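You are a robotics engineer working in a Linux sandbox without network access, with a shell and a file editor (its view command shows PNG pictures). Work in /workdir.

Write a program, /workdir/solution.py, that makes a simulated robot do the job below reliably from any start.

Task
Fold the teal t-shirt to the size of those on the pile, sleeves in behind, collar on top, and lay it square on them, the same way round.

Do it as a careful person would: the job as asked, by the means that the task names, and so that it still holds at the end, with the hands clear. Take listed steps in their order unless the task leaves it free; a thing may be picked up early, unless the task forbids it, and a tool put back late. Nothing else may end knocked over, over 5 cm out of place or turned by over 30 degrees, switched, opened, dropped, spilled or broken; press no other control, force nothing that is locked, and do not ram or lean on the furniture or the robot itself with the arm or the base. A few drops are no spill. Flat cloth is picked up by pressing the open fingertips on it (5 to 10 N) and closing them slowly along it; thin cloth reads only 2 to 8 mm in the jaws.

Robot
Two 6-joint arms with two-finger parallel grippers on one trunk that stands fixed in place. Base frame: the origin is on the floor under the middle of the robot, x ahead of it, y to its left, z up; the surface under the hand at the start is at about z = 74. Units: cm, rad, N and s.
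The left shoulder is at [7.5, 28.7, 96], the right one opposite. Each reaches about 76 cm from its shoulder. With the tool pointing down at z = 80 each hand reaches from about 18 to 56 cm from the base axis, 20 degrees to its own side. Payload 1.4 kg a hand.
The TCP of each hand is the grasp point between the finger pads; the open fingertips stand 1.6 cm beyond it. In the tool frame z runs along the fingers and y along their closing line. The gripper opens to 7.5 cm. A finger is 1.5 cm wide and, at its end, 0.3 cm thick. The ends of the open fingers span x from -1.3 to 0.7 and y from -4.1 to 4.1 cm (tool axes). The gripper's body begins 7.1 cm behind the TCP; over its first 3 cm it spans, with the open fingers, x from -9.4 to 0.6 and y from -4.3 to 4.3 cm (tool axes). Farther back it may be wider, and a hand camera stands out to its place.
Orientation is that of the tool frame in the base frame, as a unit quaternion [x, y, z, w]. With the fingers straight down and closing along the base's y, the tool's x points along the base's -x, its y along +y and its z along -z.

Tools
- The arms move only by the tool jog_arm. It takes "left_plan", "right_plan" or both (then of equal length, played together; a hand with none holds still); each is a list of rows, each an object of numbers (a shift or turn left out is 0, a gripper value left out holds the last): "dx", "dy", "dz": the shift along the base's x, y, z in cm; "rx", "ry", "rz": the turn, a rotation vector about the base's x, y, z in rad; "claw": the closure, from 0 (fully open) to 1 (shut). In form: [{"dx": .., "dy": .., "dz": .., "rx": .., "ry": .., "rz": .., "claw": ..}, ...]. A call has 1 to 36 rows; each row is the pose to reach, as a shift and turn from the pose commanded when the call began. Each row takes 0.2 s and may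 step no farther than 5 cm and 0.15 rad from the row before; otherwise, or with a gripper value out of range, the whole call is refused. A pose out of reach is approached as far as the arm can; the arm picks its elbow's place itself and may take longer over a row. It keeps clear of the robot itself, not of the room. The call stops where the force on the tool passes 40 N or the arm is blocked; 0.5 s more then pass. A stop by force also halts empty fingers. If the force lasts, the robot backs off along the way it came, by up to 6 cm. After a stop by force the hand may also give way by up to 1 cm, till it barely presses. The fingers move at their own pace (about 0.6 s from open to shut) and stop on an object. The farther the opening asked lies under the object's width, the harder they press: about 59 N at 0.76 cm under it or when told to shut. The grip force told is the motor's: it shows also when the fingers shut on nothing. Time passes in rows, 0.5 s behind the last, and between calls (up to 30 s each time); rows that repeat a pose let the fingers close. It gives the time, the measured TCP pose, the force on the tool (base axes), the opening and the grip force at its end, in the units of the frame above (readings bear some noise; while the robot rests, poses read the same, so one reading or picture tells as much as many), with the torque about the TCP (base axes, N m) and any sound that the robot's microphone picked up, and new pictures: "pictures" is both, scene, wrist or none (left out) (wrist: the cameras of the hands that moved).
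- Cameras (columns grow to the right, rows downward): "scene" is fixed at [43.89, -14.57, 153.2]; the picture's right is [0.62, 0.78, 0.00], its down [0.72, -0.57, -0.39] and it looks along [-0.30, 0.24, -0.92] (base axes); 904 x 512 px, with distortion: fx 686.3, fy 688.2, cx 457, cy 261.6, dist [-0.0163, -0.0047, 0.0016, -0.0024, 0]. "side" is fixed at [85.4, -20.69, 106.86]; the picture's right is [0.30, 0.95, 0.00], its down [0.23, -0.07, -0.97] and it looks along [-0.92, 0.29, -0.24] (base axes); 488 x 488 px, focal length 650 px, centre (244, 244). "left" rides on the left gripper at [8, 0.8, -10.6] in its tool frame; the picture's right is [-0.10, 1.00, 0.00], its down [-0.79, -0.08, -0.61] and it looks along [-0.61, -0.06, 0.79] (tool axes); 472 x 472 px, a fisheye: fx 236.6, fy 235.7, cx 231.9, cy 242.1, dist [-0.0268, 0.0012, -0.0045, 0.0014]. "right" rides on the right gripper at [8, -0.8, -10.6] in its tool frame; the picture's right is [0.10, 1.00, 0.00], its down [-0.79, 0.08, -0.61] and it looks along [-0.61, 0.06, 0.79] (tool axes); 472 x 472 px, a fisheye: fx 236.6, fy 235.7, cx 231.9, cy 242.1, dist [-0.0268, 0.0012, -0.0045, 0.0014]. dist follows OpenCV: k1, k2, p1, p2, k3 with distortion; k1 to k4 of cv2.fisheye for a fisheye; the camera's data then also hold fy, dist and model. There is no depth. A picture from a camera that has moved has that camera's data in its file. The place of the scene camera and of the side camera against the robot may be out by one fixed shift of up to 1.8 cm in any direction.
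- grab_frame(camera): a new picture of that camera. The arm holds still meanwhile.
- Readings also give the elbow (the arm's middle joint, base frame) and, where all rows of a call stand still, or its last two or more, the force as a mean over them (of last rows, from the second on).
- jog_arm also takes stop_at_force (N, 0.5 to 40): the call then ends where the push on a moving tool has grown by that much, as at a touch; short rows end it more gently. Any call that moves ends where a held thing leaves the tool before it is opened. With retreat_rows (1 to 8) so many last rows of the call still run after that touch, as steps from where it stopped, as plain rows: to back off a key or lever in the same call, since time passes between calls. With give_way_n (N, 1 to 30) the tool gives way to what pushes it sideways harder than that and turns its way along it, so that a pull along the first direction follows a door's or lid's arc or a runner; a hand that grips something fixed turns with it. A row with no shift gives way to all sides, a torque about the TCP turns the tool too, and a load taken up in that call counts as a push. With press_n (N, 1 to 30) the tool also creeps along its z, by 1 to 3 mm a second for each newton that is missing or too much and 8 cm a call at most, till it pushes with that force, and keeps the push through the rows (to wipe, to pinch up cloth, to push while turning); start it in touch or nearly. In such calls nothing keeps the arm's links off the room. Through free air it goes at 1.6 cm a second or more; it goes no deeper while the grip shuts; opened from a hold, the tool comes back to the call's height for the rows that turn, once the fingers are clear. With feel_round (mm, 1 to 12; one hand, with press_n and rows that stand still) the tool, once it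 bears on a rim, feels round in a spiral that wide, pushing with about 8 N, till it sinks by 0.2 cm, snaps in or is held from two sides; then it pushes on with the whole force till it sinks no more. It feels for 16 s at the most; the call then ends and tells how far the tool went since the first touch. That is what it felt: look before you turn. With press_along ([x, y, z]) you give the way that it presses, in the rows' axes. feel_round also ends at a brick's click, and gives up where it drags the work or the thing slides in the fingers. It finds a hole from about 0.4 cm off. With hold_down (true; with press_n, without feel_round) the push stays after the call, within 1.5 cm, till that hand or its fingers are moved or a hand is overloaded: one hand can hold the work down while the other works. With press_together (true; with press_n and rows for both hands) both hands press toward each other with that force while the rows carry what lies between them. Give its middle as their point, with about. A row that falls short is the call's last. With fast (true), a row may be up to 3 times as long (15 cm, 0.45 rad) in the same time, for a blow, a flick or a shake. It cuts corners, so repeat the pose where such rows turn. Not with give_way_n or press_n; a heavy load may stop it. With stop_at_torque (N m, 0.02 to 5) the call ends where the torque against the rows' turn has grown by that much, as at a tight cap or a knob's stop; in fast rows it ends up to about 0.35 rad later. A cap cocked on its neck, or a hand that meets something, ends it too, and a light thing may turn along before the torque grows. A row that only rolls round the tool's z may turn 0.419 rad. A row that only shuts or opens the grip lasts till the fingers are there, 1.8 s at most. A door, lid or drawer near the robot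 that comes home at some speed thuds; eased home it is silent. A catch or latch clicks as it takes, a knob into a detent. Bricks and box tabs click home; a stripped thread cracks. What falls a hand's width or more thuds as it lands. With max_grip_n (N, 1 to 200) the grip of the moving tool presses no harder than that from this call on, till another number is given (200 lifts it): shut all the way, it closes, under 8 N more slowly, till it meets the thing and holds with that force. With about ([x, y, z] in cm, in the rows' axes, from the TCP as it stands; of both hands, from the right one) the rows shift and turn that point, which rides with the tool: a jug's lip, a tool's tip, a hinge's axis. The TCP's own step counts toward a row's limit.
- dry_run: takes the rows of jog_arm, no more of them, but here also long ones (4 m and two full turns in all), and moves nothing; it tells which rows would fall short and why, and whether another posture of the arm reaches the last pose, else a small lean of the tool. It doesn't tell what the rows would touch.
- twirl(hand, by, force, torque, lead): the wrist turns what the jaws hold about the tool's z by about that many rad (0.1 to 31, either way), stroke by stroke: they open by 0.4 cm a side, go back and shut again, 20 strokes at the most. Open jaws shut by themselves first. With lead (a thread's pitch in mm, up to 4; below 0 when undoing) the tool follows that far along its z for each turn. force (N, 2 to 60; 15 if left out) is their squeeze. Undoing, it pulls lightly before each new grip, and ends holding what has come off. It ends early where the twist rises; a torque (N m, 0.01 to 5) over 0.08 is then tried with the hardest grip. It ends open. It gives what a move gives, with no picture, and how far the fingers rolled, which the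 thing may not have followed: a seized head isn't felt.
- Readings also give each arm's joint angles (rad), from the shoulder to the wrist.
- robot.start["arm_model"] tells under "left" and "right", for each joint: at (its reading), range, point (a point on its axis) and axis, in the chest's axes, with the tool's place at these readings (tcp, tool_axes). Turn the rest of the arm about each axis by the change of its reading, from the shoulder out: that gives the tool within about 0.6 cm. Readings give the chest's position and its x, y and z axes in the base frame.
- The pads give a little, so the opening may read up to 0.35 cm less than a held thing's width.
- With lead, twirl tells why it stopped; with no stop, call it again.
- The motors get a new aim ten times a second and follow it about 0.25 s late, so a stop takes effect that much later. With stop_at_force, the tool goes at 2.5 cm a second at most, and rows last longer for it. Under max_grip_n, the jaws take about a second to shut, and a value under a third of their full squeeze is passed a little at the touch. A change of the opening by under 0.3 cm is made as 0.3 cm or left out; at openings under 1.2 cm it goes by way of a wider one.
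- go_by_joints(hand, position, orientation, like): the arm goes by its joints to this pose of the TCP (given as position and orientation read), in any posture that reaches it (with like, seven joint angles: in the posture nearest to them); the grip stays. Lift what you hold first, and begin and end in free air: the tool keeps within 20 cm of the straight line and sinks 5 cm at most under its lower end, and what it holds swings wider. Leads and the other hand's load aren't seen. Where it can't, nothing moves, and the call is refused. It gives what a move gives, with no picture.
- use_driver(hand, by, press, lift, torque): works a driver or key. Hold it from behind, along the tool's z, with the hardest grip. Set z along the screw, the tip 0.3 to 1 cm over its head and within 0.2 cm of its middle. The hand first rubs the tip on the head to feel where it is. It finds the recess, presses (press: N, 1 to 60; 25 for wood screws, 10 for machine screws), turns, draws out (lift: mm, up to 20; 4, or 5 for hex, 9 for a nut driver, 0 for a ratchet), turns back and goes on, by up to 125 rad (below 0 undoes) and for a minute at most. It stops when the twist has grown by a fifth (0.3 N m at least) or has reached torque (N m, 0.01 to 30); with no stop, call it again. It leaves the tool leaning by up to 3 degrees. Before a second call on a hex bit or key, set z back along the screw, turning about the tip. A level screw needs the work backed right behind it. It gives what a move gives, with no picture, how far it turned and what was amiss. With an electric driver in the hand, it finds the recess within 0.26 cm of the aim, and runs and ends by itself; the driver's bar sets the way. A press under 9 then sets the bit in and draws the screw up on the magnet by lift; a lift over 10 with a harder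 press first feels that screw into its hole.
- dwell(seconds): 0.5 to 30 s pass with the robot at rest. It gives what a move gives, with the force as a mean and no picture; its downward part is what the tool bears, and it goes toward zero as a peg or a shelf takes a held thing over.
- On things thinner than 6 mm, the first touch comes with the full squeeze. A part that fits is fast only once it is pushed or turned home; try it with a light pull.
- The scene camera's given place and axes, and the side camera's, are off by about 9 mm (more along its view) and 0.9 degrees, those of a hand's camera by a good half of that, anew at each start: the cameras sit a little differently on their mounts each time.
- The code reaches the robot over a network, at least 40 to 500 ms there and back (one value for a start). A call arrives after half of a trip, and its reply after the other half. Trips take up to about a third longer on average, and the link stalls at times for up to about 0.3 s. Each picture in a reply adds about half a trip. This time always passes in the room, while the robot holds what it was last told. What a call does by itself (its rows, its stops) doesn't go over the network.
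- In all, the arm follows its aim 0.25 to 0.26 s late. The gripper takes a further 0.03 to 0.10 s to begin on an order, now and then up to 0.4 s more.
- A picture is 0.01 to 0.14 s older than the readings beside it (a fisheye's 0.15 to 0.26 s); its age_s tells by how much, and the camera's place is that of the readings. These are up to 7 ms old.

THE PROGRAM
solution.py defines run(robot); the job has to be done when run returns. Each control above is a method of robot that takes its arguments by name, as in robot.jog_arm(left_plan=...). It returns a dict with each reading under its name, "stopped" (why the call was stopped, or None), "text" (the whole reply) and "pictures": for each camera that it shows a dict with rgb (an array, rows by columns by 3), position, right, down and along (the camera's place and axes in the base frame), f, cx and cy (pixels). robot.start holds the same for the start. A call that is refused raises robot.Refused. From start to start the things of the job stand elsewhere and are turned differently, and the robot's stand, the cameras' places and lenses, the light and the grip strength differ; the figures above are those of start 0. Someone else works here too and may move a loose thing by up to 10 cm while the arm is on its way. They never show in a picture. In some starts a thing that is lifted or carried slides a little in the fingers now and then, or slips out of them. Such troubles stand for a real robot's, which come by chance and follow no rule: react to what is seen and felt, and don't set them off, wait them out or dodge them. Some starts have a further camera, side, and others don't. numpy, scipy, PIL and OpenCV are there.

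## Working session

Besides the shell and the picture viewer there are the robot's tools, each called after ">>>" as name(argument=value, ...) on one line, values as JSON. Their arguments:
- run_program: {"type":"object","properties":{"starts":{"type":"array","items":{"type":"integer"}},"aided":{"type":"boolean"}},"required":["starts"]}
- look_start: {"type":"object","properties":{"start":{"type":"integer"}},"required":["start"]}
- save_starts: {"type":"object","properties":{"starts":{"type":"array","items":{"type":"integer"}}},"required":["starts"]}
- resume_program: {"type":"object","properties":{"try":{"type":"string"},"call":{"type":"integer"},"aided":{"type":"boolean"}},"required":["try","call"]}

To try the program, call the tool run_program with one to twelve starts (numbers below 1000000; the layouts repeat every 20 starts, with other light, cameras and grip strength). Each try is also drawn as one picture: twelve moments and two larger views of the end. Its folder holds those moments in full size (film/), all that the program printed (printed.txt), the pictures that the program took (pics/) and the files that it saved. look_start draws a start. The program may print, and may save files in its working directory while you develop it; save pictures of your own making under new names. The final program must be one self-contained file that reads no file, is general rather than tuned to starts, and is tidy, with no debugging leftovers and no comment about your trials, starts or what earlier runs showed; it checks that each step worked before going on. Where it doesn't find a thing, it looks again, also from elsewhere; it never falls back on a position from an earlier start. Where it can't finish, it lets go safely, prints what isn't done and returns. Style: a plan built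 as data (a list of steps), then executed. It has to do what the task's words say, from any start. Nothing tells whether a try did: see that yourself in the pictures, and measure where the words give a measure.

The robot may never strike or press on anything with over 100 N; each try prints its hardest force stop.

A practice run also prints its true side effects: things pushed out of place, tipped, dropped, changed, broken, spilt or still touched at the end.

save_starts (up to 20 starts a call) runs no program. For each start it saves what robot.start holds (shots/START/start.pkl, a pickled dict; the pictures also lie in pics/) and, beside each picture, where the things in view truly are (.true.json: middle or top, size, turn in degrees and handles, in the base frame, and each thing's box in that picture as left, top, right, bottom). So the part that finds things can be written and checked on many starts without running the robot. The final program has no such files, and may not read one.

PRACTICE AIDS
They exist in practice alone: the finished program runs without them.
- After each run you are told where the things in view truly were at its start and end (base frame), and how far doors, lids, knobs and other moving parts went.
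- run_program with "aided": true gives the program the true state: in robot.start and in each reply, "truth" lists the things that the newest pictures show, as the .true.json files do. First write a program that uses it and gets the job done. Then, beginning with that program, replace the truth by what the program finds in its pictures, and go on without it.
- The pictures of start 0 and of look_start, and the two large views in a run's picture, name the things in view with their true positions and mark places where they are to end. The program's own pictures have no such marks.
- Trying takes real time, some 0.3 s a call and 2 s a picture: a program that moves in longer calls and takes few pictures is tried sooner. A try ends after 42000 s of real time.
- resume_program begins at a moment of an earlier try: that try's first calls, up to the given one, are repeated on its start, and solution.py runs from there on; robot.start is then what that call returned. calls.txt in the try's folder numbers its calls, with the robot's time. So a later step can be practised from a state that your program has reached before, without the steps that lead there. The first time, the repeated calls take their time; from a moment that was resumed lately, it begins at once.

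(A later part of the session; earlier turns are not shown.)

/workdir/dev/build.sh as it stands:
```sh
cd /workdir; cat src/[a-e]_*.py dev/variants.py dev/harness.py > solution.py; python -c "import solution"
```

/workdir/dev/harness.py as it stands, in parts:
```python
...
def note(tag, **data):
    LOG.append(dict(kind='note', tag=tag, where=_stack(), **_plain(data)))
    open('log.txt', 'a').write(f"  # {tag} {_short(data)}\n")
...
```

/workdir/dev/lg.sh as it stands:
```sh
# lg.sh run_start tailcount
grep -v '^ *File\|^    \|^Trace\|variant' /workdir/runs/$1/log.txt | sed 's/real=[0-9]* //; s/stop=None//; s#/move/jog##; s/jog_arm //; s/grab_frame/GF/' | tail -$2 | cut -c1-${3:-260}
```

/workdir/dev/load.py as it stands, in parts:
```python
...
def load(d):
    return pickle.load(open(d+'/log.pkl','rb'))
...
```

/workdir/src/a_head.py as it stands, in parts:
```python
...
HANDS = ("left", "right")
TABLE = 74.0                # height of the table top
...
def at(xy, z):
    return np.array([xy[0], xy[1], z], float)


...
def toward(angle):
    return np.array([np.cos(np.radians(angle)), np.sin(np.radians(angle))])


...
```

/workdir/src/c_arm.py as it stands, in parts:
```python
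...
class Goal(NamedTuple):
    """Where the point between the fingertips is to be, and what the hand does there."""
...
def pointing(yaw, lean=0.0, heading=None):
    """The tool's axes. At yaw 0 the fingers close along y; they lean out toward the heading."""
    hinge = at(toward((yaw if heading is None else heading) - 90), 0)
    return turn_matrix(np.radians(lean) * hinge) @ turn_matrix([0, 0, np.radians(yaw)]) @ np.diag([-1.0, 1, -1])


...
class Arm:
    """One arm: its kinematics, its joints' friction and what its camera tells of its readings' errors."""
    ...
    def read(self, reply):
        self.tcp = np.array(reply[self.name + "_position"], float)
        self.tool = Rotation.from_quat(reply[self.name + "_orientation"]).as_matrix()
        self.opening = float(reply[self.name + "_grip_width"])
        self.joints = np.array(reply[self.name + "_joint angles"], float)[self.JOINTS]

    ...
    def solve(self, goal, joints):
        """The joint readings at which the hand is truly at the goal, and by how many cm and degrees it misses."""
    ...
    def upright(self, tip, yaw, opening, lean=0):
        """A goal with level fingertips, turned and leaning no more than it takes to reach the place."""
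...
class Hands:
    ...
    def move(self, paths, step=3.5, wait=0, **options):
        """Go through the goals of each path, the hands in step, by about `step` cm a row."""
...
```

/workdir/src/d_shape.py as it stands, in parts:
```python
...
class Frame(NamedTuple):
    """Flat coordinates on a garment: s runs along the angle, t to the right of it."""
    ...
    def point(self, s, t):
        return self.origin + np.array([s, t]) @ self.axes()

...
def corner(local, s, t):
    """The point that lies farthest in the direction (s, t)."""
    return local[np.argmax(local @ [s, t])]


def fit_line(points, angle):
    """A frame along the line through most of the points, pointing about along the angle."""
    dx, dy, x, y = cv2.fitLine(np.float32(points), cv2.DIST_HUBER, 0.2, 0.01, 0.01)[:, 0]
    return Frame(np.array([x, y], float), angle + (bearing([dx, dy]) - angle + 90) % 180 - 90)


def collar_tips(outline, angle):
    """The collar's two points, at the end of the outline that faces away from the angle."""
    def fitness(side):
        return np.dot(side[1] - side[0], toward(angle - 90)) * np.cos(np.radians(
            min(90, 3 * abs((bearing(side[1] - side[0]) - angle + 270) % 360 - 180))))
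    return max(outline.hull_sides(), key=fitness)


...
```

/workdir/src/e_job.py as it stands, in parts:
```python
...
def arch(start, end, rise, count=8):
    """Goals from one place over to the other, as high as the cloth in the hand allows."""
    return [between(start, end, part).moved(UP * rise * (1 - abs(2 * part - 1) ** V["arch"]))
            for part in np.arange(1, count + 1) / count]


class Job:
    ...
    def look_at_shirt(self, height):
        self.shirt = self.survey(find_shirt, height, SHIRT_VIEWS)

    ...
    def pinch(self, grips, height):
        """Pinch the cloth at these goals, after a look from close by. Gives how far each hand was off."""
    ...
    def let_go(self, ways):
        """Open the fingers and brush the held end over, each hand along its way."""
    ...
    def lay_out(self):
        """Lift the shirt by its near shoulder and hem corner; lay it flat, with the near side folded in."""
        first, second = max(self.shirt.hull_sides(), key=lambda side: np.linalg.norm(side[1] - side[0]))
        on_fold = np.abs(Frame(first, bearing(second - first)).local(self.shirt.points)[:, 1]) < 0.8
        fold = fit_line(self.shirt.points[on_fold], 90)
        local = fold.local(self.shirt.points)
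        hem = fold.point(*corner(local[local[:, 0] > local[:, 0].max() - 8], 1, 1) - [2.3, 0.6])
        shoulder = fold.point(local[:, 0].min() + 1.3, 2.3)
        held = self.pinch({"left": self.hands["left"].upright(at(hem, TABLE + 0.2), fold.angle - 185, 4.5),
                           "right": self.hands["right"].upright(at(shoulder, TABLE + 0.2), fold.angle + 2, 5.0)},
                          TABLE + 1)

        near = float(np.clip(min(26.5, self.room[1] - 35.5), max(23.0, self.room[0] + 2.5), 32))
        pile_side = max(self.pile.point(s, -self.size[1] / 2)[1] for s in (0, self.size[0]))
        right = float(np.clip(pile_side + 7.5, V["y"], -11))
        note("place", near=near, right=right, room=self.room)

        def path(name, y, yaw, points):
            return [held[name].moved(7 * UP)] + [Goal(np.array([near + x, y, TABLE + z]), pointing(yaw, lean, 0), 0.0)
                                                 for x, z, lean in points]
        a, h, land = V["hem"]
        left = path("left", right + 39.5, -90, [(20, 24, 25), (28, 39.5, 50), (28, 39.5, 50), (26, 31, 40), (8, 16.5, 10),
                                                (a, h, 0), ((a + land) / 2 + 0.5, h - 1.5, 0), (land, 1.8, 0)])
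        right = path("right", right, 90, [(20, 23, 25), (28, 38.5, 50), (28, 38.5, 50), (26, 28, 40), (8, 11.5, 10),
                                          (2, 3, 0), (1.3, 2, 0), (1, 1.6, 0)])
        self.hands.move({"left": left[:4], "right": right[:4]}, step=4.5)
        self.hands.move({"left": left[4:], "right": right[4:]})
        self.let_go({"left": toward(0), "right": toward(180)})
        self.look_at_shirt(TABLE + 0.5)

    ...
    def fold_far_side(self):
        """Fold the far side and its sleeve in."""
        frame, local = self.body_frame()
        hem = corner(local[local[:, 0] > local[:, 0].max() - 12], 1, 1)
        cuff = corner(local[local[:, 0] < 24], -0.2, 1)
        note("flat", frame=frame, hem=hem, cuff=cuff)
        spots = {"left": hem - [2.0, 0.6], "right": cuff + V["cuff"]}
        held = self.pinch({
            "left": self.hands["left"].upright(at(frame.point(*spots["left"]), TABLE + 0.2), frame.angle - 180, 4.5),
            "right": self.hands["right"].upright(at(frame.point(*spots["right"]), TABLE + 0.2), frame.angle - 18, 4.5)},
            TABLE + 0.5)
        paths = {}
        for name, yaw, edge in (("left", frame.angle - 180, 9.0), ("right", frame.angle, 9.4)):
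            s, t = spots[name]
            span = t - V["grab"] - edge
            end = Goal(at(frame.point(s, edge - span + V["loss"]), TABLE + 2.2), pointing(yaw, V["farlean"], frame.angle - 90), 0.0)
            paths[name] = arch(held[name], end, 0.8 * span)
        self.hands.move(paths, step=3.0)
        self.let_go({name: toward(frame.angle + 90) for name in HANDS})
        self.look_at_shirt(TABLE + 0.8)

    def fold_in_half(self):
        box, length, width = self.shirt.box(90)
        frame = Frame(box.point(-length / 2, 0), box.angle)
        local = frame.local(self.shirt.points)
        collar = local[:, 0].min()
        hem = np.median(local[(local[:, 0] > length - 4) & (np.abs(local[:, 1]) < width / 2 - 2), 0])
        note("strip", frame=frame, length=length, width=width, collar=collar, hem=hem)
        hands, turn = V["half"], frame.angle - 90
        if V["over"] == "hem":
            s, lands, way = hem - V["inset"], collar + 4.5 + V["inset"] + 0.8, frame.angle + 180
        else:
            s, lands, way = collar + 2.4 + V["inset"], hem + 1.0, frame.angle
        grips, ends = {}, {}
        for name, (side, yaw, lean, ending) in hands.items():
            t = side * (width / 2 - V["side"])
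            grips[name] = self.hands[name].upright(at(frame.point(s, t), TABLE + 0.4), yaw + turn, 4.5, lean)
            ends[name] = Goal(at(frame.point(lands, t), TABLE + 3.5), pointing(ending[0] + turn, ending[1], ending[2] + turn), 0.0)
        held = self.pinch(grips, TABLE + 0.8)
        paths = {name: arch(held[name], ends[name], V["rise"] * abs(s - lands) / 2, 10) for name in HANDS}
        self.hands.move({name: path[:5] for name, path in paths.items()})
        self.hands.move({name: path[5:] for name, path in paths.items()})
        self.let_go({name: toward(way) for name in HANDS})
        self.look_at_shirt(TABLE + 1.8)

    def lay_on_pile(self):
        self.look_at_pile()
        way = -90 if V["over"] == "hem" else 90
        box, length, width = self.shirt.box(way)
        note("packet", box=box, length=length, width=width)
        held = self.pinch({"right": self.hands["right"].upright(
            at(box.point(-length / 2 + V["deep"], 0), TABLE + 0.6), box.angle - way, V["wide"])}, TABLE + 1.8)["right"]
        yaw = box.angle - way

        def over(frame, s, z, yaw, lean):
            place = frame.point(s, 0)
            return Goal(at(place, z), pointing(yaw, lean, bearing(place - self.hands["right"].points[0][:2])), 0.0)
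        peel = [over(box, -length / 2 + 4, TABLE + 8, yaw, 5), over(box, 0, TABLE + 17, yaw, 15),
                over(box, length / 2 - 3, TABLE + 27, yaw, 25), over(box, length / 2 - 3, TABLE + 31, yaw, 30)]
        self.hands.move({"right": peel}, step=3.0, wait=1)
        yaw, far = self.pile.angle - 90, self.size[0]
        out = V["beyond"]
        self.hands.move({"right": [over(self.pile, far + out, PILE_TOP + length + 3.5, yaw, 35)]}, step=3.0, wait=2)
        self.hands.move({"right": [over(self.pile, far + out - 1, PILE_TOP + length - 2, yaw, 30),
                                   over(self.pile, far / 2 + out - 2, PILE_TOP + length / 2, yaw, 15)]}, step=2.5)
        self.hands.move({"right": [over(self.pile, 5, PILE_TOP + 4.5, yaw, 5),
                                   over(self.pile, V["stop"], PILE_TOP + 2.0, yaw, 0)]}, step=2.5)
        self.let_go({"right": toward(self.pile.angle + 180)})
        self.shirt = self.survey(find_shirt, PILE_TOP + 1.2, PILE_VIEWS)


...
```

View /workdir/view/a.jpg

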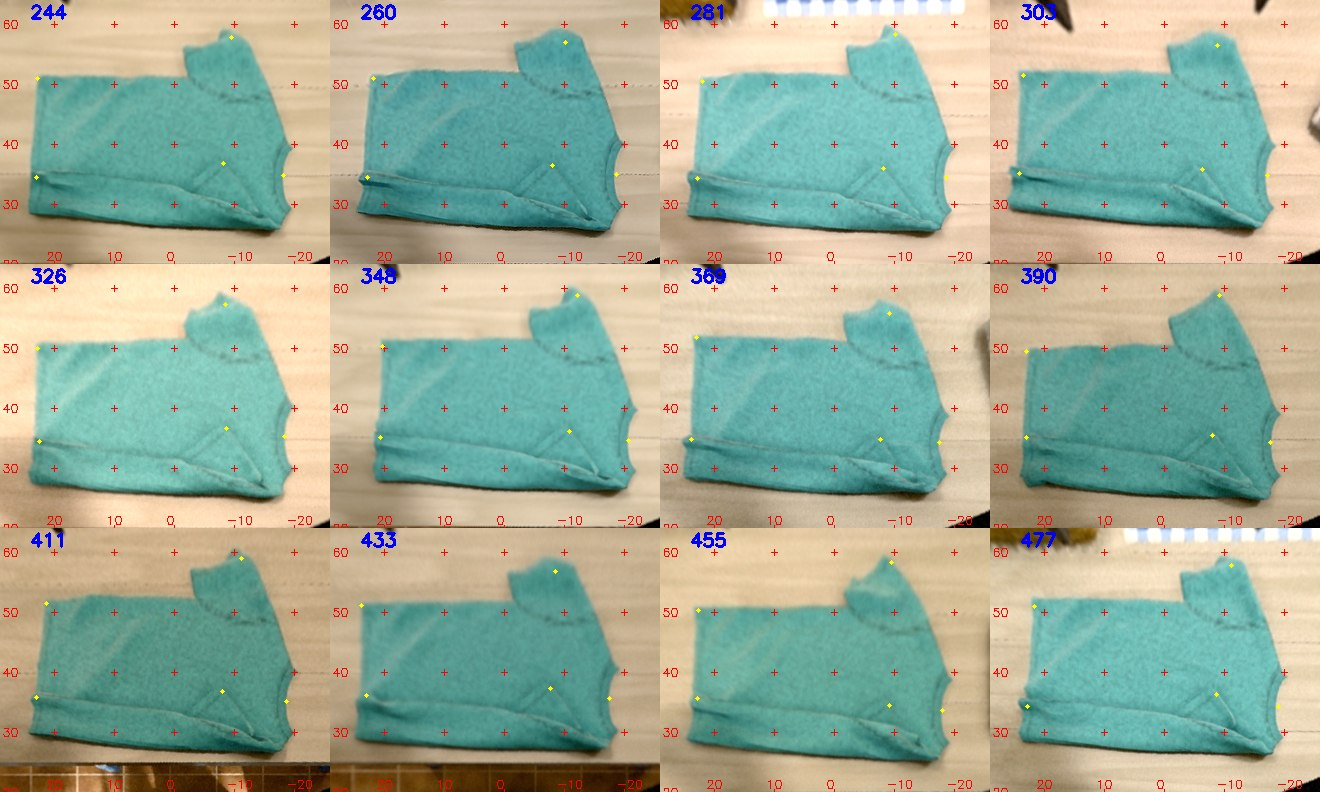

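View /workdir/view/b.jpg

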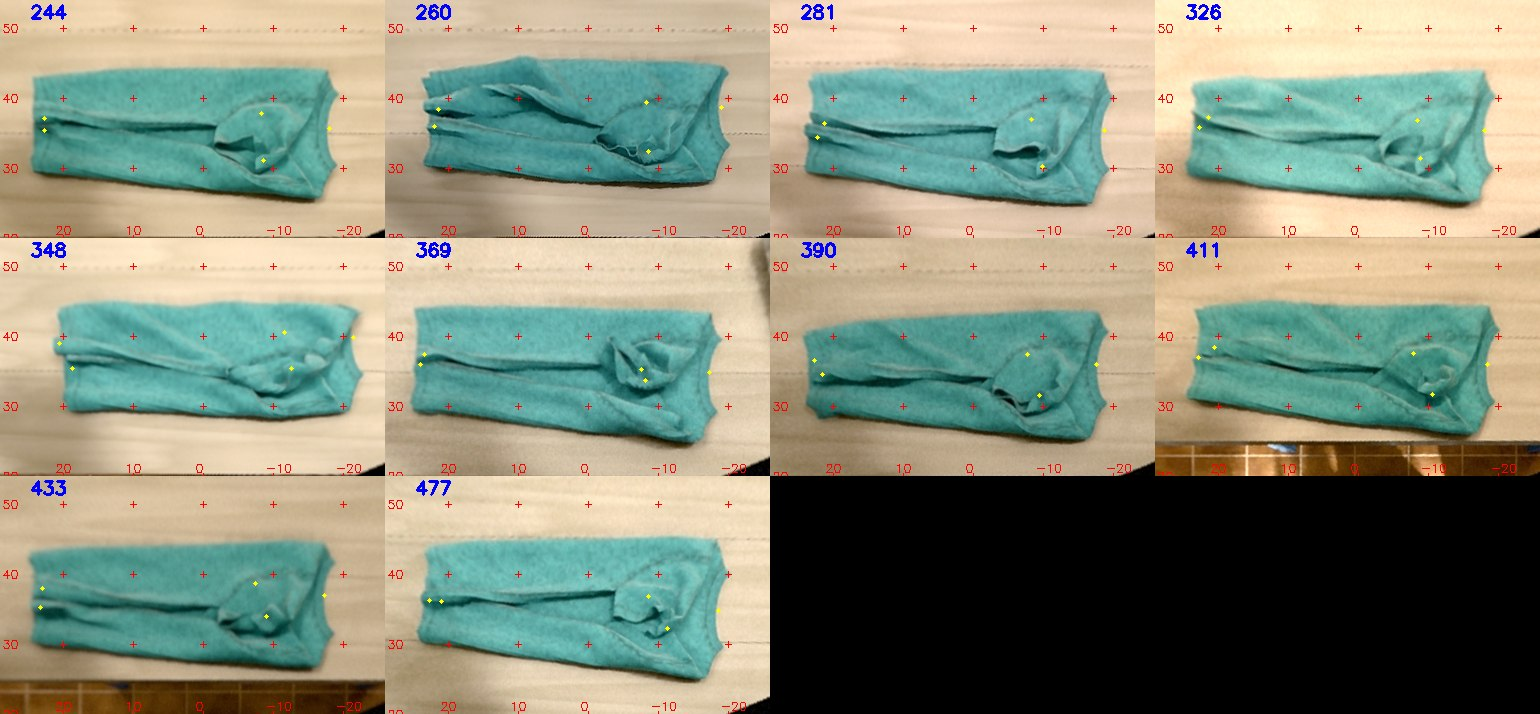

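```bash
cd /workdir; for d in runs/007_*; do grep -B6 'stop=[^N]' $d/log.txt | sed 's/real=[0-9]* //; s/stop=None//; s#/move/jog##; s/jog_arm //' | cut -c1-250 | sed "s/^/${d##*start} /" ; done | head -70; python3 - <<'E'
import json
t=json.load(open('/workdir/shots/4/pics/000_scene.true.json')) if __import__('os').path.exists('/workdir/shots/4/pics/000_scene.true.json') else None
print(json.dumps(t)[:1500])
E
```

```text
303 21 fold_far_side/pinch t=34.7  | l n=4 p=[49.48, 22.48, 75.47] F=[-0.9, -1.6, 10.9] w=4.48 g=0.1 | r n=4 p=[56.65, -8.27, 78.25] F=[-8.2, -1.9, 20.8] w=4.44 g=0.0
303   # miss {'left': [-0.99, 0.32, -0.33], 'right': [-2.16, -0.2, 2.21]}
303   # sunk {'sunk': {'left': 0.33, 'right': -2.21}}
303 22 fold_far_side/pinch t=35.5  | l n=1 p=[49.47, 22.47, 75.43] F=[0.5, -1.4, 13.2] w=4.48 g=0.0 | r n=1 p=[54.94, -8.99, 76.13] F=[-24.6, -7.4, 17.5] w=4.44 g=0.1
303   # miss {'left': [-1.0, 0.35, 0.13], 'right': [-3.95, -0.96, 0.23]}
303   # sunk {'sunk': {'left': -0.13, 'right': -0.23}}
303 23 fold_far_side/pinch t=36.7 stop=stopped in row 1 (right hand): the force on the tool passed its limit at 40 N (the readings are from after the stop); the commanded pose is now the measured one | l n=3 p=[48.29, 22.73, 75.71] F=[-0.6, 0.3, 5.4] w=0
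326   # slip {'name': 'left', 'slip': [-0.48, -0.19, 0.11], 'doubt': 0.0, 'goal': [42.36, -15.74, 74.4]}
326 31 grab_frame fold_in_half/pinch/view t=None 
326   # slip {'name': 'right', 'slip': [-0.05, 0.31, 0.2], 'doubt': 0.0, 'goal': [26.43, -14.63, 74.4]}
326 32 fold_in_half/pinch t=54.0  | l n=4 p=[42.14, -14.4, 76.08] F=[0.7, -1.8, 14.7] w=4.51 g=0.0 | r n=4 p=[24.26, -16.38, 75.81] F=[-6.1, -2.8, 28.9] w=4.46 g=0.1
326   # miss {'left': [-0.48, 0.42, 0.49], 'right': [-1.96, -1.42, -0.15]}
326   # sunk {'sunk': {'left': -0.49, 'right': 0.15}}
326 33 fold_in_half/pinch t=55.1 stop=stopped in row 2 (right hand): the force on the tool passed its limit at 40 N (the readings are from after the stop); the commanded pose is now the measured one | l n=2 p=[41.93, -15.01, 76.37] F=[-1.4, -0.3, 4.0] w=
348 22 fold_far_side/let_go t=45.2  | l n=7 p=[36.91, 17.45, 87.54] F=[-0.5, -0.1, -1.5] w=3.48 g=0.0 | r n=7 p=[30.16, -11.12, 86.69] F=[0.2, -0.6, -2.8] w=3.52 g=0.1
348   # miss {'left': [0.66, -0.49, 0.53], 'right': [0.53, 0.64, 0.59]}
348 23 fold_far_side/look_at_shirt/survey t=49.0  | l n=15 p=[32.79, 36.2, 94.69] F=[-3.1, -0.5, -2.1] w=7.48 g=0.1 | r n=15 p=[29.65, -4.56, 101.89] F=[-1.9, -1.7, -3.5] w=7.5 g=0.1
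348   # miss {'left': [-0.09, -0.09, -0.02], 'right': [-0.12, -0.04, -0.17]}
348 24 grab_frame fold_far_side/look_at_shirt/survey/view t=None 
348   # strip {'frame': [[36.4, -21.63], 89.0], 'length': 42.19, 'width': 16.13, 'collar': -0.91, 'hem': 41.91}
348 25 fold_in_half/pinch t=53.0 stop=stopped in row 14 (right hand): the arm was blocked; the commanded pose is now the measured one | l n=14 p=[28.87, -12.36, 82.98] F=[2.6, -4.5, 0.4] w=4.48 g=0.1 | r n=14 p=[41.5, -17.88, 83.95] F=[0.6, -0.9, -0.9] w
455 16 fold_far_side/pinch t=36.0  | l n=13 p=[50.19, 21.15, 81.93] F=[-5.5, 2.5, 0.4] w=4.51 g=0.0 | r n=13 p=[58.37, -8.44, 82.26] F=[-1.0, -0.2, 0.4] w=4.51 g=0.2
455   # miss {'left': [-0.11, -0.0, 0.2], 'right': [0.46, 0.01, 0.68]}
455 17 grab_frame fold_far_side/pinch/view t=None 
455   # slip {'name': 'left', 'slip': [0.19, -0.15, -0.17], 'doubt': 0.0, 'goal': [49.9, 21.0, 74.2]}
455 18 grab_frame fold_far_side/pinch/view t=None 
455   # slip {'name': 'right', 'slip': [0.07, -0.04, 0.02], 'doubt': 0.01, 'goal': [58.0, -7.75, 74.2]}
455 19 fold_far_side/pinch t=39.7 stop=stopped in row 5 (right hand): the force on the tool passed its limit at 40 N (the readings are from after the stop); the commanded pose is now the measured one | l n=5 p=[49.8, 21.35, 75.91] F=[0.6, -1.0, 3.2] w=4.
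{"time_s": 0.0, "things": [{"name": "teal t-shirt", "centre": [39.6, -1.8, 75.2], "corners": [[46.4, -18.2, 74.2], [47.5, 14.9, 74.2], [33.1, 19.5, 74.6], [31.6, -22.7, 75.6]], "top_z": 77.5, "own_corners": [[47.1, 15.1, 75.1], [42.6, 12.4, 74.2], [54.1, 2.6, 74.8], [41.0, -11.5, 74.6]], "lies_open": 0.47, "neck": [40.8, -19.5, 74.2], "box": [232, 160, 565, 368]}, {"name": "folded yellow t-shirt", "centre": [38.6, -40.8, 77.1], "size": [18.9, 22.9, 2.1], "yaw": -78.0, "tilt": 0, "foot_top_z": [76.1, 78.2], "box": [634, 254, 788, 380]}, {"name": "folded white t-shirt", "centre": [38.5, -39.9, 75.0], "size": [18.9, 22.9, 2.1], "yaw": -80.0, "tilt": 0, "foot_top_z": [73.8, 76.2], "box": [632, 275, 647, 369]}]}
```

```bash
cd /workdir; python3 - <<'E'
import re
p='src/e_job.py'; s=open(p).read()
a=s.index('    def fold_in_half(self):'); b=s.index('    def lay_on_pile(self):')
s=s[:a]+'''    def strip_frame(self):
        """As body_frame, once both sides are folded in."""
        local = Frame(self.shirt.centre, 90).local(self.shirt.points)
        middle = np.abs(local[:, 0]) < 16
        angle = np.mean([fit_line(self.shirt.points[middle & (side * local[:, 1] > 0)], 90).angle for side in (1, -1)])
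        frame = Frame(np.mean(collar_tips(self.shirt, angle), 0), angle)
        return frame, frame.local(self.shirt.points)

    def fold_in_half(self):
        frame, local = self.strip_frame()
        far, near = corner(local, 1, 1), corner(local, 1, -1)
        note("strip", frame=frame, far=far, near=near, widths=[
            np.percentile(local[np.abs(local[:, 0] - s) < 1.5, 1], [25, 75]) for s in (5, 14, 23, 32, 39)])
        turn, grips, ends = frame.angle - 90, {}, {}
        for name, (s, t), side, (yaw, lean) in (("left", far, 1, V["hl"]), ("right", near, -1, V["hr"])):
            tool = pointing(yaw + turn, lean)
            grips[name] = Goal(at(frame.point(s - V["inset"], t - side * V["side"]), TABLE + 0.3), tool, V["hopen"])
            ends[name] = Goal(at(frame.point(V["lands"], t - side * (V["side"] - 0.3)), TABLE + V["hz"]), tool, 0.0)
        held = self.pinch(grips, TABLE + 0.8)
        paths = {name: arch(held[name], ends[name], V["rise"] * (far[0] - V["lands"]) / 2, 10) for name in HANDS}
        self.hands.move({name: path[:5] for name, path in paths.items()})
        self.hands.move({name: path[5:] for name, path in paths.items()})
        self.let_go({name: toward(frame.angle + 180) for name in HANDS})
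        self.look_at_shirt(TABLE + 1.8)

'''+s[b:]
s=s.replace('way = -90 if V["over"] == "hem" else 90','way = -90')
s=s.replace('near = float(np.clip(min(26.5, self.room[1] - 35.5), max(23.0, self.room[0] + 2.5), 32))','near = float(np.clip(min(25.0, self.room[1] - 35.5), max(23.5, self.room[0] + 2.0), 32))')
s=s.replace('(("left", frame.angle - 180, 9.0), ("right", frame.angle, 9.4))','(("left", frame.angle - 180, V["edges"][0]), ("right", frame.angle, V["edges"][1]))')
s=s.replace('frame.angle - 180, 4.5),\n            "right": self.hands["right"].upright(at(frame.point(*spots["right"]), TABLE + 0.2), frame.angle - 18, 4.5)}','frame.angle - 180, V["fopen"]),\n            "right": self.hands["right"].upright(at(frame.point(*spots["right"]), TABLE + 0.2), frame.angle - 18, V["fopen"])}')
s=s.replace('hem - [2.0, 0.6], "right"','hem - V["fhem"], "right"')
s=s.replace('TABLE + 2.2), pointing(yaw, V["farlean"]','TABLE + V["fz"]), pointing(yaw, V["farlean"]')
open(p,'w').write(s)
E
cat > dev/variants.py <<'E'
V = dict(arch=1.5, close=0, open=3.5, brush=3.5, y=-17.5, hem=(-2.5, 5.5, 3.0), cuff=(1.0, -1.0), grab=1.5, loss=1.3, farlean=0,
         edges=(9.6, 9.4), fopen=4.5, fhem=(2.0, 0.6), fz=2.2,
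         hl=(-90, 28), hr=(78, 32), hopen=4.5, lands=6.5, hz=3.5,
         inset=1.8, side=1.0, rise=0.75, deep=1.0, wide=6.0, beyond=3, stop=1.5, film=('lay_on_pile', 'fold_in_half'))
VARIANTS = [dict(),
            dict(hem=(-2, 6, 4), fopen=3.5, fhem=(1.5, 0.2), cuff=(1.0, -0.4), grab=1.0, deep=2.0, wide=7.5),
            dict(hem=(-3.5, 5, 2), farlean=25, side=0.3, hopen=4.0, deep=0.0, wide=6),
            dict(cuff=(3.5, -1.6), inset=1.2, side=1.8, deep=3.0, wide=5),
            dict(hem=(-2, 6, 4), cuff=(3.5, -1.0), fopen=3.5, rise=0.55, beyond=0),
            dict(hem=(-3.5, 5, 2), farlean=25, fz=1.5, rise=0.9, beyond=6),
            dict(brush=5, open=2.5, hl=(-70, 25), hr=(75, 28), deep=0.5, wide=4.5),
            dict(hem=(-2, 6, 4), brush=2.2, side=0.3, inset=2.5, deep=2.0, wide=7.5, beyond=0),
            dict(hem=(-3.5, 5, 2), cuff=(5.0, -2.2), open=5, hz=2.5, deep=1.5, wide=6),
            dict(fopen=3.0, fhem=(1.2, 0.0), cuff=(1.0, -0.2), grab=0.8, hopen=3.5, side=0.6, deep=0, wide=4.5),
            dict(hem=(-2, 6, 4), farlean=35, brush=5, hopen=6, side=1.5, beyond=6, deep=1, wide=7.5),
            dict(hem=(-3.5, 5, 2), cuff=(2.5, -1.2), farlean=15, inset=1.0, lands=5.5, deep=4, wide=6)]
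E
sh dev/build.sh; python3 dev/fake.py 0 2500; cat > dev/w2.py <<'E'
exec(open('dev/load.py').read())
st=pickle.load(open('shots/4/start.pkl','rb'))
A={h:Arm(h,st) for h in HANDS}
for h,o,xs in (('left',(-90,28),(41,44,47)),('left',(-70,25),(41,44,47)),('right',(78,32),(25,28)),('right',(75,28),(25,28))):
  for x in xs:
    print(h,o,x,end=' ')
    for y,z in ((24,74.3),(14,86),(4,89),(-4,86),(-12,77.5),(-16,78)):
        q,m,t=A[h].solve(Goal(np.array([x,y,z]),pointing(*o),0),A[h].ahead); print(f'{q[2]:.2f}/{m:.1f}/{t:.0f}',end='  ')
    print()
E
python3 dev/w2.py
```

```text
vey/move/jog t=63.7 real=2 stop=None | l n=15 p=[32.88, 36.07, 94.59] F=[0, 0, 0] w=7.5 g=0 | r n=15 p=[29.4, -3.05, 102.48] F=[0, 0, 0] w=7.5 g=0
  # miss {'left': [0.0, 0.0, 0.0], 'right': [-0.0, -0.0, -0.0]}
34 grab_frame fold_in_half/look_at_shirt/survey/view t=64.0 real=2 stop=None
35 jog_arm lay_on_pile/look_at_pile/survey/move/jog t=66.6 real=2 stop=None | l n=9 p=[32.88, 36.07, 94.59] F=[0, 0, 0] w=7.5 g=0 | r n=9 p=[33.59, -37.0, 100.55] F=[0, 0, 0] w=7.5 g=0
  # miss {'left': [0.0, 0.0, 0.0], 'right': [-0.0, 0.0, -0.0]}
36 grab_frame lay_on_pile/look_at_pile/survey/view t=66.9 real=2 stop=None
  # pile {'pile': [[26.45, -39.99], 9.97], 'size': [21.61, 18.02]}
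  # packet {'box': [[35.38, -7.88], -90.0], 'length': 22.25, 'width': 18.25}
37 jog_arm lay_on_pile/pinch/move/jog t=69.9 real=2 stop=None | r n=11 p=[35.37, 2.25, 82.2] F=[0, 0, 0] w=6.0 g=0
  # miss {'right': [-0.0, -0.0, 0.0]}
38 grab_frame lay_on_pile/pinch/view t=70.2 real=3 stop=None
  # slip {'name': 'right', 'slip': [-0.1, -0.26, 0.14], 'doubt': 0.0, 'goal': [35.38, 2.25, 74.6]}
39 jog_arm lay_on_pile/pinch/move/jog t=71.8 real=3 stop=None | r n=4 p=[34.86, 1.92, 75.8] F=[0, 0, 0] w=6.0 g=0
  # miss {'right': [-0.65, -0.62, -0.2]}
  # sunk {'sunk': {'right': 0.2}}
40 jog_arm lay_on_pile/pinch/move/jog t=73.0 real=3 stop=None | r n=2 p=[35.29, 2.33, 75.8] F=[0, 0, 0] w=0.3 g=0
  # miss {'right': [-0.21, -0.19, -0.2]}
  # held {'widths': {'right': 0.3}}
41 jog_arm lay_on_pile/move/jog t=76.8 real=3 stop=None | r n=15 p=[34.65, -16.34, 106.39] F=[0, 0, 0] w=0.3 g=0
  # miss {'right': [-0.0, 0.0, 0.0]}
42 jog_arm lay_on_pile/move/jog t=80.6 real=3 stop=None | r n=15 p=[49.79, -35.61, 105.27] F=[0, 0, 0] w=0.3 g=0
  # miss {'right': [0.02, -0.0, 0.01]}
43 jog_arm lay_on_pile/move/jog t=83.2 real=3 stop=None | r n=9 p=[37.67, -37.84, 90.87] F=[0, 0, 0] w=0.3 g=0
  # miss {'right': [0.0, -0.0, 0.0]}
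44 jog_arm lay_on_pile/move/jog t=85.2 real=3 stop=None | r n=6 p=[27.92, -39.73, 81.8] F=[0, 0, 0] w=0.3 g=0
  # miss {'right': [-0.0, 0.0, -0.0]}
45 jog_arm lay_on_pile/let_go/move/jog t=87.4 real=3 stop=None | r n=7 p=[25.46, -40.16, 90.8] F=[0, 0, 0] w=3.5 g=0
  # miss {'right': [-0.0, 0.0, -0.0]}
46 jog_arm lay_on_pile/survey/move/jog t=91.2 real=3 stop=None | l n=15 p=[32.88, 36.07, 94.59] F=[0, 0, 0] w=7.5 g=0 | r n=15 p=[33.59, -37.0, 100.55] F=[0, 0, 0] w=7.5 g=0
  # miss {'left': [0.0, 0.0, 0.0], 'right': [-0.0, 0.0, -0.0]}
47 grab_frame lay_on_pile/survey/view t=91.5 real=3 stop=None

left (-90, 28) 41 1.99/0.0/0  1.79/0.0/0  1.53/0.0/0  1.35/0.0/0  1.10/0.0/0  0.77/0.0/0  
left (-90, 28) 44 1.84/0.0/0  1.63/0.0/0  1.36/0.0/0  1.16/0.0/0  0.87/0.0/0  0.38/0.0/1  
left (-90, 28) 47 1.67/0.0/0  1.46/0.0/0  1.16/0.0/0  0.92/0.0/0  0.44/0.0/0  0.38/0.1/5  
left (-70, 25) 41 2.11/0.0/0  1.87/0.0/0  1.59/0.0/0  1.39/0.0/0  1.12/0.0/0  0.78/0.0/0  
left (-70, 25) 44 1.96/0.0/0  1.73/0.0/0  1.44/0.0/0  1.22/0.0/0  0.91/0.0/0  0.38/0.0/0  
left (-70, 25) 47 1.80/0.0/0  1.57/0.0/0  1.26/0.0/0  1.01/0.0/0  0.58/0.0/0  0.38/0.1/5  
right (78, 32) 25 1.22/0.0/0  1.67/0.0/0  2.02/0.0/0  2.34/0.0/0  2.69/0.0/0  2.74/0.0/0  
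right (78, 32) 28 1.12/0.0/0  1.59/0.0/0  1.94/0.0/0  2.25/0.0/0  2.58/0.0/0  2.62/0.0/0  
right (75, 28) 25 1.07/0.0/0  1.57/0.0/0  1.94/0.0/0  2.28/0.0/0  2.64/0.0/0  2.70/0.0/0  
right (75, 28) 28 0.96/0.0/0  1.49/0.0/0  1.86/0.0/0  2.19/0.0/0  2.54/0.0/0  2.59/0.0/0  
```

```bash
cd /workdir; python3 - <<'E'
p='src/e_job.py'; s=open(p).read()
s=s.replace('TABLE + V["hz"]), tool, 0.0)','TABLE + V["hz"]), pointing(yaw + turn, 36), 0.0)')
open(p,'w').write(s)
E
sh dev/build.sh; python3 dev/fake.py 0 200
```

```text
 0, 0] w=7.5 g=0 | r n=15 p=[33.59, -37.0, 100.55] F=[0, 0, 0] w=7.5 g=0
  # miss {'left': [0.01, 0.0, 0.04], 'right': [-0.0, 0.0, -0.0]}
47 grab_frame lay_on_pile/survey/view t=91.3 real=3 stop=None
```

>>> run_program(starts=[480,501,522,543,565,587,609,632,654,676,698,719], aided=true)

```text
start 480: the program ran to its end; ended at 94 s after 53 calls; force stops 0; side effects: none; picture: runs/009_start480/film.png
truly, at the start (base frame, cm): teal t-shirt middle [39.4, 2.7, 75.2], its own corners (two of the hem, then the upper outer ends) [[42.2, 21.0, 75.1], [38.6, 17.2, 74.2], [52.2, 10.7, 74.9], [43.3, -6.2, 74.6]], the middle of its top edge [45.2, -14.0, 74.2], 47% lying open; folded yellow t-shirt middle [45.3, -38.8, 77.1], turned -102.0 degrees; folded white t-shirt middle [45.1, -38.8, 75.0], turned -104.0 degrees
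truly, at the end (base frame, cm): teal t-shirt middle [43.9, -39.2, 79.6], its own corners (two of the hem, then the upper outer ends) [[56.5, -34.5, 78.6], [52.6, -44.8, 79.2], [46.7, -40.3, 79.6], [45.7, -41.6, 80.7]], the middle of its top edge [53.4, -44.7, 79.0], 28% lying open; folded yellow t-shirt middle [45.3, -38.8, 77.1], turned -102.0 degrees; folded white t-shirt middle [45.1, -38.8, 75.0], turned -104.0 degrees; wooden cruet stand middle [73.6, -34.0, 75.3], turned 90.0 degrees

start 501: the program ran to its end; ended at 93 s after 47 calls; force stops 0; side effects: none; picture: runs/009_start501/film.png
truly, at the start (base frame, cm): teal t-shirt middle [35.4, 1.2, 75.2], its own corners (two of the hem, then the upper outer ends) [[38.2, 19.5, 75.1], [34.6, 15.7, 74.2], [48.2, 9.2, 74.9], [39.3, -7.7, 74.6]], the middle of its top edge [41.2, -15.5, 74.2], 47% lying open; folded yellow t-shirt middle [37.7, -45.8, 77.1], turned -79.0 degrees; folded white t-shirt middle [37.7, -44.8, 75.0], turned -81.0 degrees
truly, at the end (base frame, cm): teal t-shirt middle [32.4, -46.7, 79.3], its own corners (two of the hem, then the upper outer ends) [[42.1, -38.2, 79.7], [44.9, -44.1, 80.0], [31.1, -44.4, 79.4], [32.3, -48.3, 80.0]], the middle of its top edge [41.3, -43.5, 80.4], 27% lying open; folded yellow t-shirt middle [37.7, -45.8, 77.1], turned -79.0 degrees; folded white t-shirt middle [37.7, -44.8, 75.0], turned -81.0 degrees; wooden cruet stand middle [68.6, -39.0, 75.3], turned 90.0 degrees

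start 522: the program ran to its end; ended at 98 s after 49 calls; force stops 0; side effects: none; picture: runs/009_start522/film.png
truly, at the start (base frame, cm): teal t-shirt middle [46.5, -1.5, 75.2], its own corners (two of the hem, then the upper outer ends) [[50.9, 16.5, 75.1], [46.9, 13.0, 74.2], [59.9, 5.4, 74.8], [49.7, -10.7, 74.6]], the middle of its top edge [50.9, -18.7, 74.2], 47% lying open; folded yellow t-shirt middle [42.2, -40.6, 77.1], turned -84.0 degrees; folded white t-shirt middle [42.2, -39.9, 75.0], turned -87.0 degrees
truly, at the end (base frame, cm): teal t-shirt middle [40.7, -41.2, 80.1], its own corners (two of the hem, then the upper outer ends) [[52.3, -33.0, 78.1], [50.0, -44.9, 79.0], [44.1, -37.5, 79.4], [40.5, -42.5, 80.8]], the middle of its top edge [50.2, -40.8, 79.4], 25% lying open; folded yellow t-shirt middle [42.2, -40.6, 77.1], turned -84.0 degrees; folded white t-shirt middle [42.2, -39.9, 75.0], turned -87.0 degrees

start 543: the program ran to its end; ended at 51 s after 31 calls; force stops 0; side effects: child tee is still touched; picture: runs/009_start543/film.png
truly, at the start (base frame, cm): teal t-shirt middle [42.8, 2.5, 75.2], its own corners (two of the hem, then the upper outer ends) [[45.0, 20.9, 75.1], [41.5, 16.9, 74.2], [55.3, 11.0, 74.8], [47.0, -6.3, 74.6]], the middle of its top edge [49.2, -14.0, 74.2], 46% lying open; folded yellow t-shirt middle [48.0, -37.9, 77.1], turned -122.0 degrees; folded white t-shirt middle [47.8, -37.1, 75.0], turned -124.0 degrees
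truly, at the end (base frame, cm): teal t-shirt middle [32.2, 7.0, 74.9], its own corners (two of the hem, then the upper outer ends) [[29.5, 29.4, 75.7], [35.0, 28.6, 75.6], [31.5, -4.2, 77.0], [33.2, -2.2, 74.5]], the middle of its top edge [32.4, -12.6, 74.2], 49% lying open; bread basket middle [79.0, 34.0, 76.0], turned 90.0 degrees
<run_path>.Trouble: the fingers shut on nothing

start 565: the program ran to its end; ended at 38 s after 19 calls; force stops 1, the hardest at 40 N; side effects: child tee is still touched; picture: runs/009_start565/film.png
truly, at the start (base frame, cm): teal t-shirt middle [36.2, 10.5, 75.2], its own corners (two of the hem, then the upper outer ends) [[44.6, 27.1, 75.1], [39.9, 24.5, 74.2], [50.9, 14.2, 74.8], [37.2, 0.8, 74.6]], the middle of its top edge [36.6, -7.2, 74.2], 47% lying open; folded yellow t-shirt middle [36.0, -27.9, 77.1], turned -92.0 degrees; folded white t-shirt middle [35.9, -27.8, 75.0], turned -95.0 degrees
truly, at the end (base frame, cm): teal t-shirt middle [35.0, 7.6, 74.6], its own corners (two of the hem, then the upper outer ends) [[30.5, 29.5, 75.4], [49.0, 28.5, 74.2], [56.2, -4.3, 74.4], [33.4, -1.8, 75.9]], the middle of its top edge [31.0, -11.4, 74.2], 76% lying open; checked napkin middle [73.9, 9.5, 75.3], its own corners [[88.1, 24.2, 74.0], [62.3, 27.0, 74.0], [63.0, -7.0, 74.0], [79.2, -8.6, 74.0]], 65% lying open; wooden cruet stand middle [68.6, -24.0, 75.3], turned 90.0 degrees; white salt pot middle [81.0, -14.0, 77.3], turned 90.0 degrees; bread basket middle [74.0, 44.0, 76.0], turned 90.0 degrees; yellow oil cruet middle [81.0, -20.5, 79.8], turned 90.0 degrees; folded white t-shirt middle [35.9, -27.8, 75.0], turned -95.0 degrees; folded yellow t-shirt middle [36.0, -27.9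, 77.1], turned -92.0 degrees; blue saffron pot middle [79.8, -27.5, 77.3], turned 90.0 degrees; red vinegar cruet middle [79.8, -34.5, 79.8], turned 90.0 degrees
n row 4 (left hand): the force on the tool passed its limit at 40 N (the readings are from after the stop); the commanded pose is now the measured one

start 587: the program ran to its end; ended at 84 s after 54 calls; force stops 0; side effects: none; picture: runs/009_start587/film.png
truly, at the start (base frame, cm): teal t-shirt middle [30.7, -2.2, 75.2], its own corners (two of the hem, then the upper outer ends) [[36.2, 15.5, 75.1], [32.0, 12.2, 74.2], [44.5, 3.9, 74.9], [33.3, -11.6, 74.6]], the middle of its top edge [34.0, -19.6, 74.2], 47% lying open; folded yellow t-shirt middle [32.5, -40.8, 77.1], turned -71.0 degrees; folded white t-shirt middle [32.3, -40.3, 75.0], turned -74.0 degrees; wooden cruet stand middle [63.6, -34.0, 75.3], turned 90.0 degrees; checked napkin middle [68.9, -0.5, 75.3], its own corners [[83.1, 14.2, 74.0], [57.3, 17.0, 74.0], [58.0, -17.0, 74.0], [74.2, -18.6, 74.0]], 65% lying open
truly, at the end (base frame, cm): teal t-shirt middle [30.0, -7.8, 75.4], its own corners (two of the hem, then the upper outer ends) [[27.6, -9.8, 78.0], [32.3, -13.9, 77.8], [26.7, -8.7, 75.7], [31.4, -8.6, 74.5]], the middle of its top edge [30.6, -17.4, 74.2], 25% lying open; folded yellow t-shirt middle [32.5, -40.8, 77.1], turned -71.0 degrees; folded white t-shirt middle [32.3, -40.3, 75.0], turned -74.0 degrees; bread basket middle [69.0, 34.0, 76.0], turned 90.0 degrees; wooden cruet stand middle [63.6, -34.0, 75.3], turned 90.0 degrees; checked napkin middle [68.9, -0.5, 75.3], its own corners [[83.1, 14.2, 74.0], [57.3, 17.0, 74.0], [58.0, -17.0, 74.0], [74.2, -18.6, 74.0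]], 65% lying open
<run_path>.Trouble: it is not in sight

start 609: the program ran to its end; ended at 33 s after 19 calls; force stops 1, the hardest at 40 N; side effects: child tee is still touched; picture: runs/009_start609/film.png
truly, at the start (base frame, cm): teal t-shirt middle [42.6, 7.1, 75.2], its own corners (two of the hem, then the upper outer ends) [[46.1, 25.3, 75.1], [42.3, 21.6, 74.2], [55.7, 14.7, 74.8], [46.2, -2.0, 74.6]], the middle of its top edge [47.8, -9.9, 74.2], 47% lying open; folded yellow t-shirt middle [47.8, -35.4, 77.1], turned -77.0 degrees; folded white t-shirt middle [47.7, -34.5, 75.0], turned -79.0 degrees
truly, at the end (base frame, cm): teal t-shirt middle [35.6, 1.6, 74.6], its own corners (two of the hem, then the upper outer ends) [[29.7, 23.6, 76.1], [47.6, 23.6, 74.2], [56.6, -7.8, 74.2], [34.9, -7.9, 74.6]], the middle of its top edge [33.1, -18.1, 74.2], 77% lying open; checked napkin middle [78.9, 4.5, 75.3], its own corners [[93.1, 19.2, 74.0], [67.3, 22.0, 74.0], [68.0, -12.0, 74.0], [84.2, -13.6, 74.0]], 65% lying open; wooden cruet stand middle [73.6, -29.0, 75.3], turned 90.0 degrees; folded white t-shirt middle [47.7, -34.5, 75.0], turned -79.0 degrees; folded yellow t-shirt middle [47.8, -35.4, 77.1], turned -77.0 degrees; white salt pot middle [86.0, -19.0, 77.3], turned 90.0 degrees; yellow oil cruet middle [86.0, -25.5, 79.8], turned 90.0 degrees; bread basket middle [79.0, 39.0, 76.0], turned 90.0 degrees; blue saffron pot middle [84.8, -32.5, 77.3], turned 90.0 degrees; red vinegar cruet middle [84.8, -39.5, 79.8], turned 90.0 degrees
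n row 4 (left hand): the force on the tool passed its limit at 40 N (the readings are from after the stop); the commanded pose is now the measured one

start 632: the program ran to its end; ended at 94 s after 51 calls; force stops 0; side effects: none; picture: runs/009_start632/film.png
truly, at the start (base frame, cm): teal t-shirt middle [30.5, -2.2, 75.2], its own corners (two of the hem, then the upper outer ends) [[37.9, 14.8, 75.1], [33.4, 12.0, 74.2], [44.9, 2.4, 74.9], [32.0, -11.8, 74.6]], the middle of its top edge [31.9, -19.9, 74.2], 47% lying open; folded yellow t-shirt middle [38.1, -39.6, 77.1], turned -104.0 degrees; folded white t-shirt middle [38.0, -39.4, 75.0], turned -106.0 degrees
truly, at the end (base frame, cm): teal t-shirt middle [33.6, -38.8, 79.7], its own corners (two of the hem, then the upper outer ends) [[45.6, -35.8, 80.5], [43.6, -41.9, 79.7], [36.8, -37.5, 78.6], [33.5, -40.4, 79.7]], the middle of its top edge [43.5, -42.3, 81.2], 24% lying open; folded yellow t-shirt middle [38.1, -39.6, 77.1], turned -104.0 degrees; folded white t-shirt middle [38.0, -39.4, 75.0], turned -106.0 degrees; wooden cruet stand middle [68.6, -39.0, 75.3], turned 90.0 degrees

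start 654: the program ran to its end; ended at 84 s after 47 calls; force stops 0; side effects: none; picture: runs/009_start654/film.png
truly, at the start (base frame, cm): teal t-shirt middle [31.9, 2.0, 75.2], its own corners (two of the hem, then the upper outer ends) [[37.0, 19.8, 75.1], [33.0, 16.5, 74.2], [45.6, 8.4, 74.8], [34.6, -7.4, 74.6]], the middle of its top edge [35.5, -15.3, 74.2], 47% lying open; folded yellow t-shirt middle [42.6, -34.2, 77.1], turned -68.0 degrees; folded white t-shirt middle [42.4, -33.8, 75.0], turned -71.0 degrees
truly, at the end (base frame, cm): teal t-shirt middle [40.5, -35.9, 79.9], its own corners (two of the hem, then the upper outer ends) [[46.6, -27.3, 79.3], [50.3, -34.7, 79.2], [43.6, -34.2, 79.0], [43.2, -37.0, 80.2]], the middle of its top edge [50.9, -32.8, 80.5], 25% lying open; folded yellow t-shirt middle [42.6, -34.2, 77.1], turned -68.0 degrees; folded white t-shirt middle [42.4, -33.8, 75.0], turned -71.0 degrees; wooden cruet stand middle [68.6, -29.0, 75.3], turned 90.0 degrees

start 676: the program ran to its end; ended at 25 s after 13 calls; force stops 0; side effects: none; picture: runs/009_start676/film.png
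truly, at the start (base frame, cm): teal t-shirt middle [31.4, 3.2, 75.2], its own corners (two of the hem, then the upper outer ends) [[38.2, 20.4, 75.1], [33.8, 17.5, 74.2], [45.7, 8.2, 74.8], [33.2, -6.4, 74.6]], the middle of its top edge [33.4, -14.4, 74.2], 47% lying open; folded yellow t-shirt middle [38.2, -41.2, 77.1], turned -76.0 degrees; folded white t-shirt middle [38.0, -40.3, 75.0], turned -78.0 degrees; bread basket middle [69.0, 34.0, 76.0], turned 90.0 degrees; wooden cruet stand middle [63.6, -34.0, 75.3], turned 90.0 degrees; checked napkin middle [68.9, -0.5, 75.3], its own corners [[83.1, 14.2, 74.0], [57.3, 17.0, 74.0], [58.0, -17.0, 74.0], [74.2, -18.6, 74.0]], 65% lying open
truly, at the end (base frame, cm): teal t-shirt middle [34.9, 0.5, 74.6], its own corners (two of the hem, then the upper outer ends) [[27.5, 22.6, 76.2], [47.5, 22.1, 74.2], [55.8, -9.6, 74.1], [33.7, -8.3, 74.7]], the middle of its top edge [32.6, -19.1, 74.2], 79% lying open; folded white t-shirt middle [38.0, -40.3, 75.0], turned -78.0 degrees; folded yellow t-shirt middle [38.2, -41.2, 77.1], turned -76.0 degrees; bread basket middle [69.0, 34.0, 76.0], turned 90.0 degrees; wooden cruet stand middle [63.6, -34.0, 75.3], turned 90.0 degrees
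 cut short: right hand out of reach, approached as far as the arm can: row 4 (row 4: the arm would meet the robot's body; short by 0.4 cm and 0.0 rad)

start 698: the program ran to its end; ended at 57 s after 29 calls; force stops 0; side effects: child tee is still touched; picture: runs/009_start698/film.png
truly, at the start (base frame, cm): teal t-shirt middle [46.9, 3.5, 75.2], its own corners (two of the hem, then the upper outer ends) [[50.9, 21.6, 75.1], [47.0, 18.0, 74.2], [60.2, 10.7, 74.8], [50.2, -5.7, 74.6]], the middle of its top edge [51.6, -13.6, 74.2], 47% lying open; folded yellow t-shirt middle [41.9, -34.5, 77.1], turned -84.0 degrees; folded white t-shirt middle [41.9, -33.8, 75.0], turned -86.0 degrees
truly, at the end (base frame, cm): teal t-shirt middle [32.9, 6.3, 74.8], its own corners (two of the hem, then the upper outer ends) [[32.8, 27.5, 75.3], [36.4, 27.3, 76.1], [26.7, -4.2, 76.9], [35.5, -4.0, 74.5]], the middle of its top edge [32.7, -13.2, 74.2], 48% lying open; bread basket middle [84.0, 34.0, 76.0], turned 90.0 degrees
<run_path>.Trouble: the fingers shut on nothing

start 719: the program ran to its end; ended at 34 s after 19 calls; force stops 1, the hardest at 40 N; side effects: child tee is still touched; picture: runs/009_start719/film.png
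truly, at the start (base frame, cm): teal t-shirt middle [36.5, 5.4, 75.2], its own corners (two of the hem, then the upper outer ends) [[45.9, 21.4, 75.1], [41.1, 19.2, 74.2], [51.4, 8.2, 74.8], [36.9, -4.4, 74.6]], the middle of its top edge [35.7, -12.3, 74.2], 47% lying open; folded yellow t-shirt middle [40.2, -39.7, 77.1], turned -112.0 degrees; folded white t-shirt middle [40.0, -38.9, 75.0], turned -114.0 degrees
truly, at the end (base frame, cm): teal t-shirt middle [35.3, 1.1, 74.6], its own corners (two of the hem, then the upper outer ends) [[28.6, 23.2, 75.2], [48.3, 23.4, 74.2], [56.5, -8.7, 74.1], [33.0, -8.5, 74.7]], the middle of its top edge [33.3, -18.7, 74.2], 78% lying open; checked napkin middle [73.9, -0.5, 75.3], its own corners [[88.1, 14.2, 74.0], [62.3, 17.0, 74.0], [63.0, -17.0, 74.0], [79.2, -18.6, 74.0]], 65% lying open; bread basket middle [74.0, 34.0, 76.0], turned 90.0 degrees; wooden cruet stand middle [68.6, -34.0, 75.3], turned 90.0 degrees; white salt pot middle [81.0, -24.0, 77.3], turned 90.0 degrees; yellow oil cruet middle [81.0, -30.5, 79.8], turned 90.0 degrees; folded white t-shirt middle [40.0, -38.9, 75.0], turned -114.0 degrees; folded yellow t-shirt middle [40.2, -39.7, 77.1], turned -112.0 degrees; blue saffron pot middle [79.8, -37.5, 77.3], turned 90.0 degrees
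 row 4 (right hand): the force on the tool passed its limit at 40 N (the readings are from after the stop); the commanded pose is now the measured one
```

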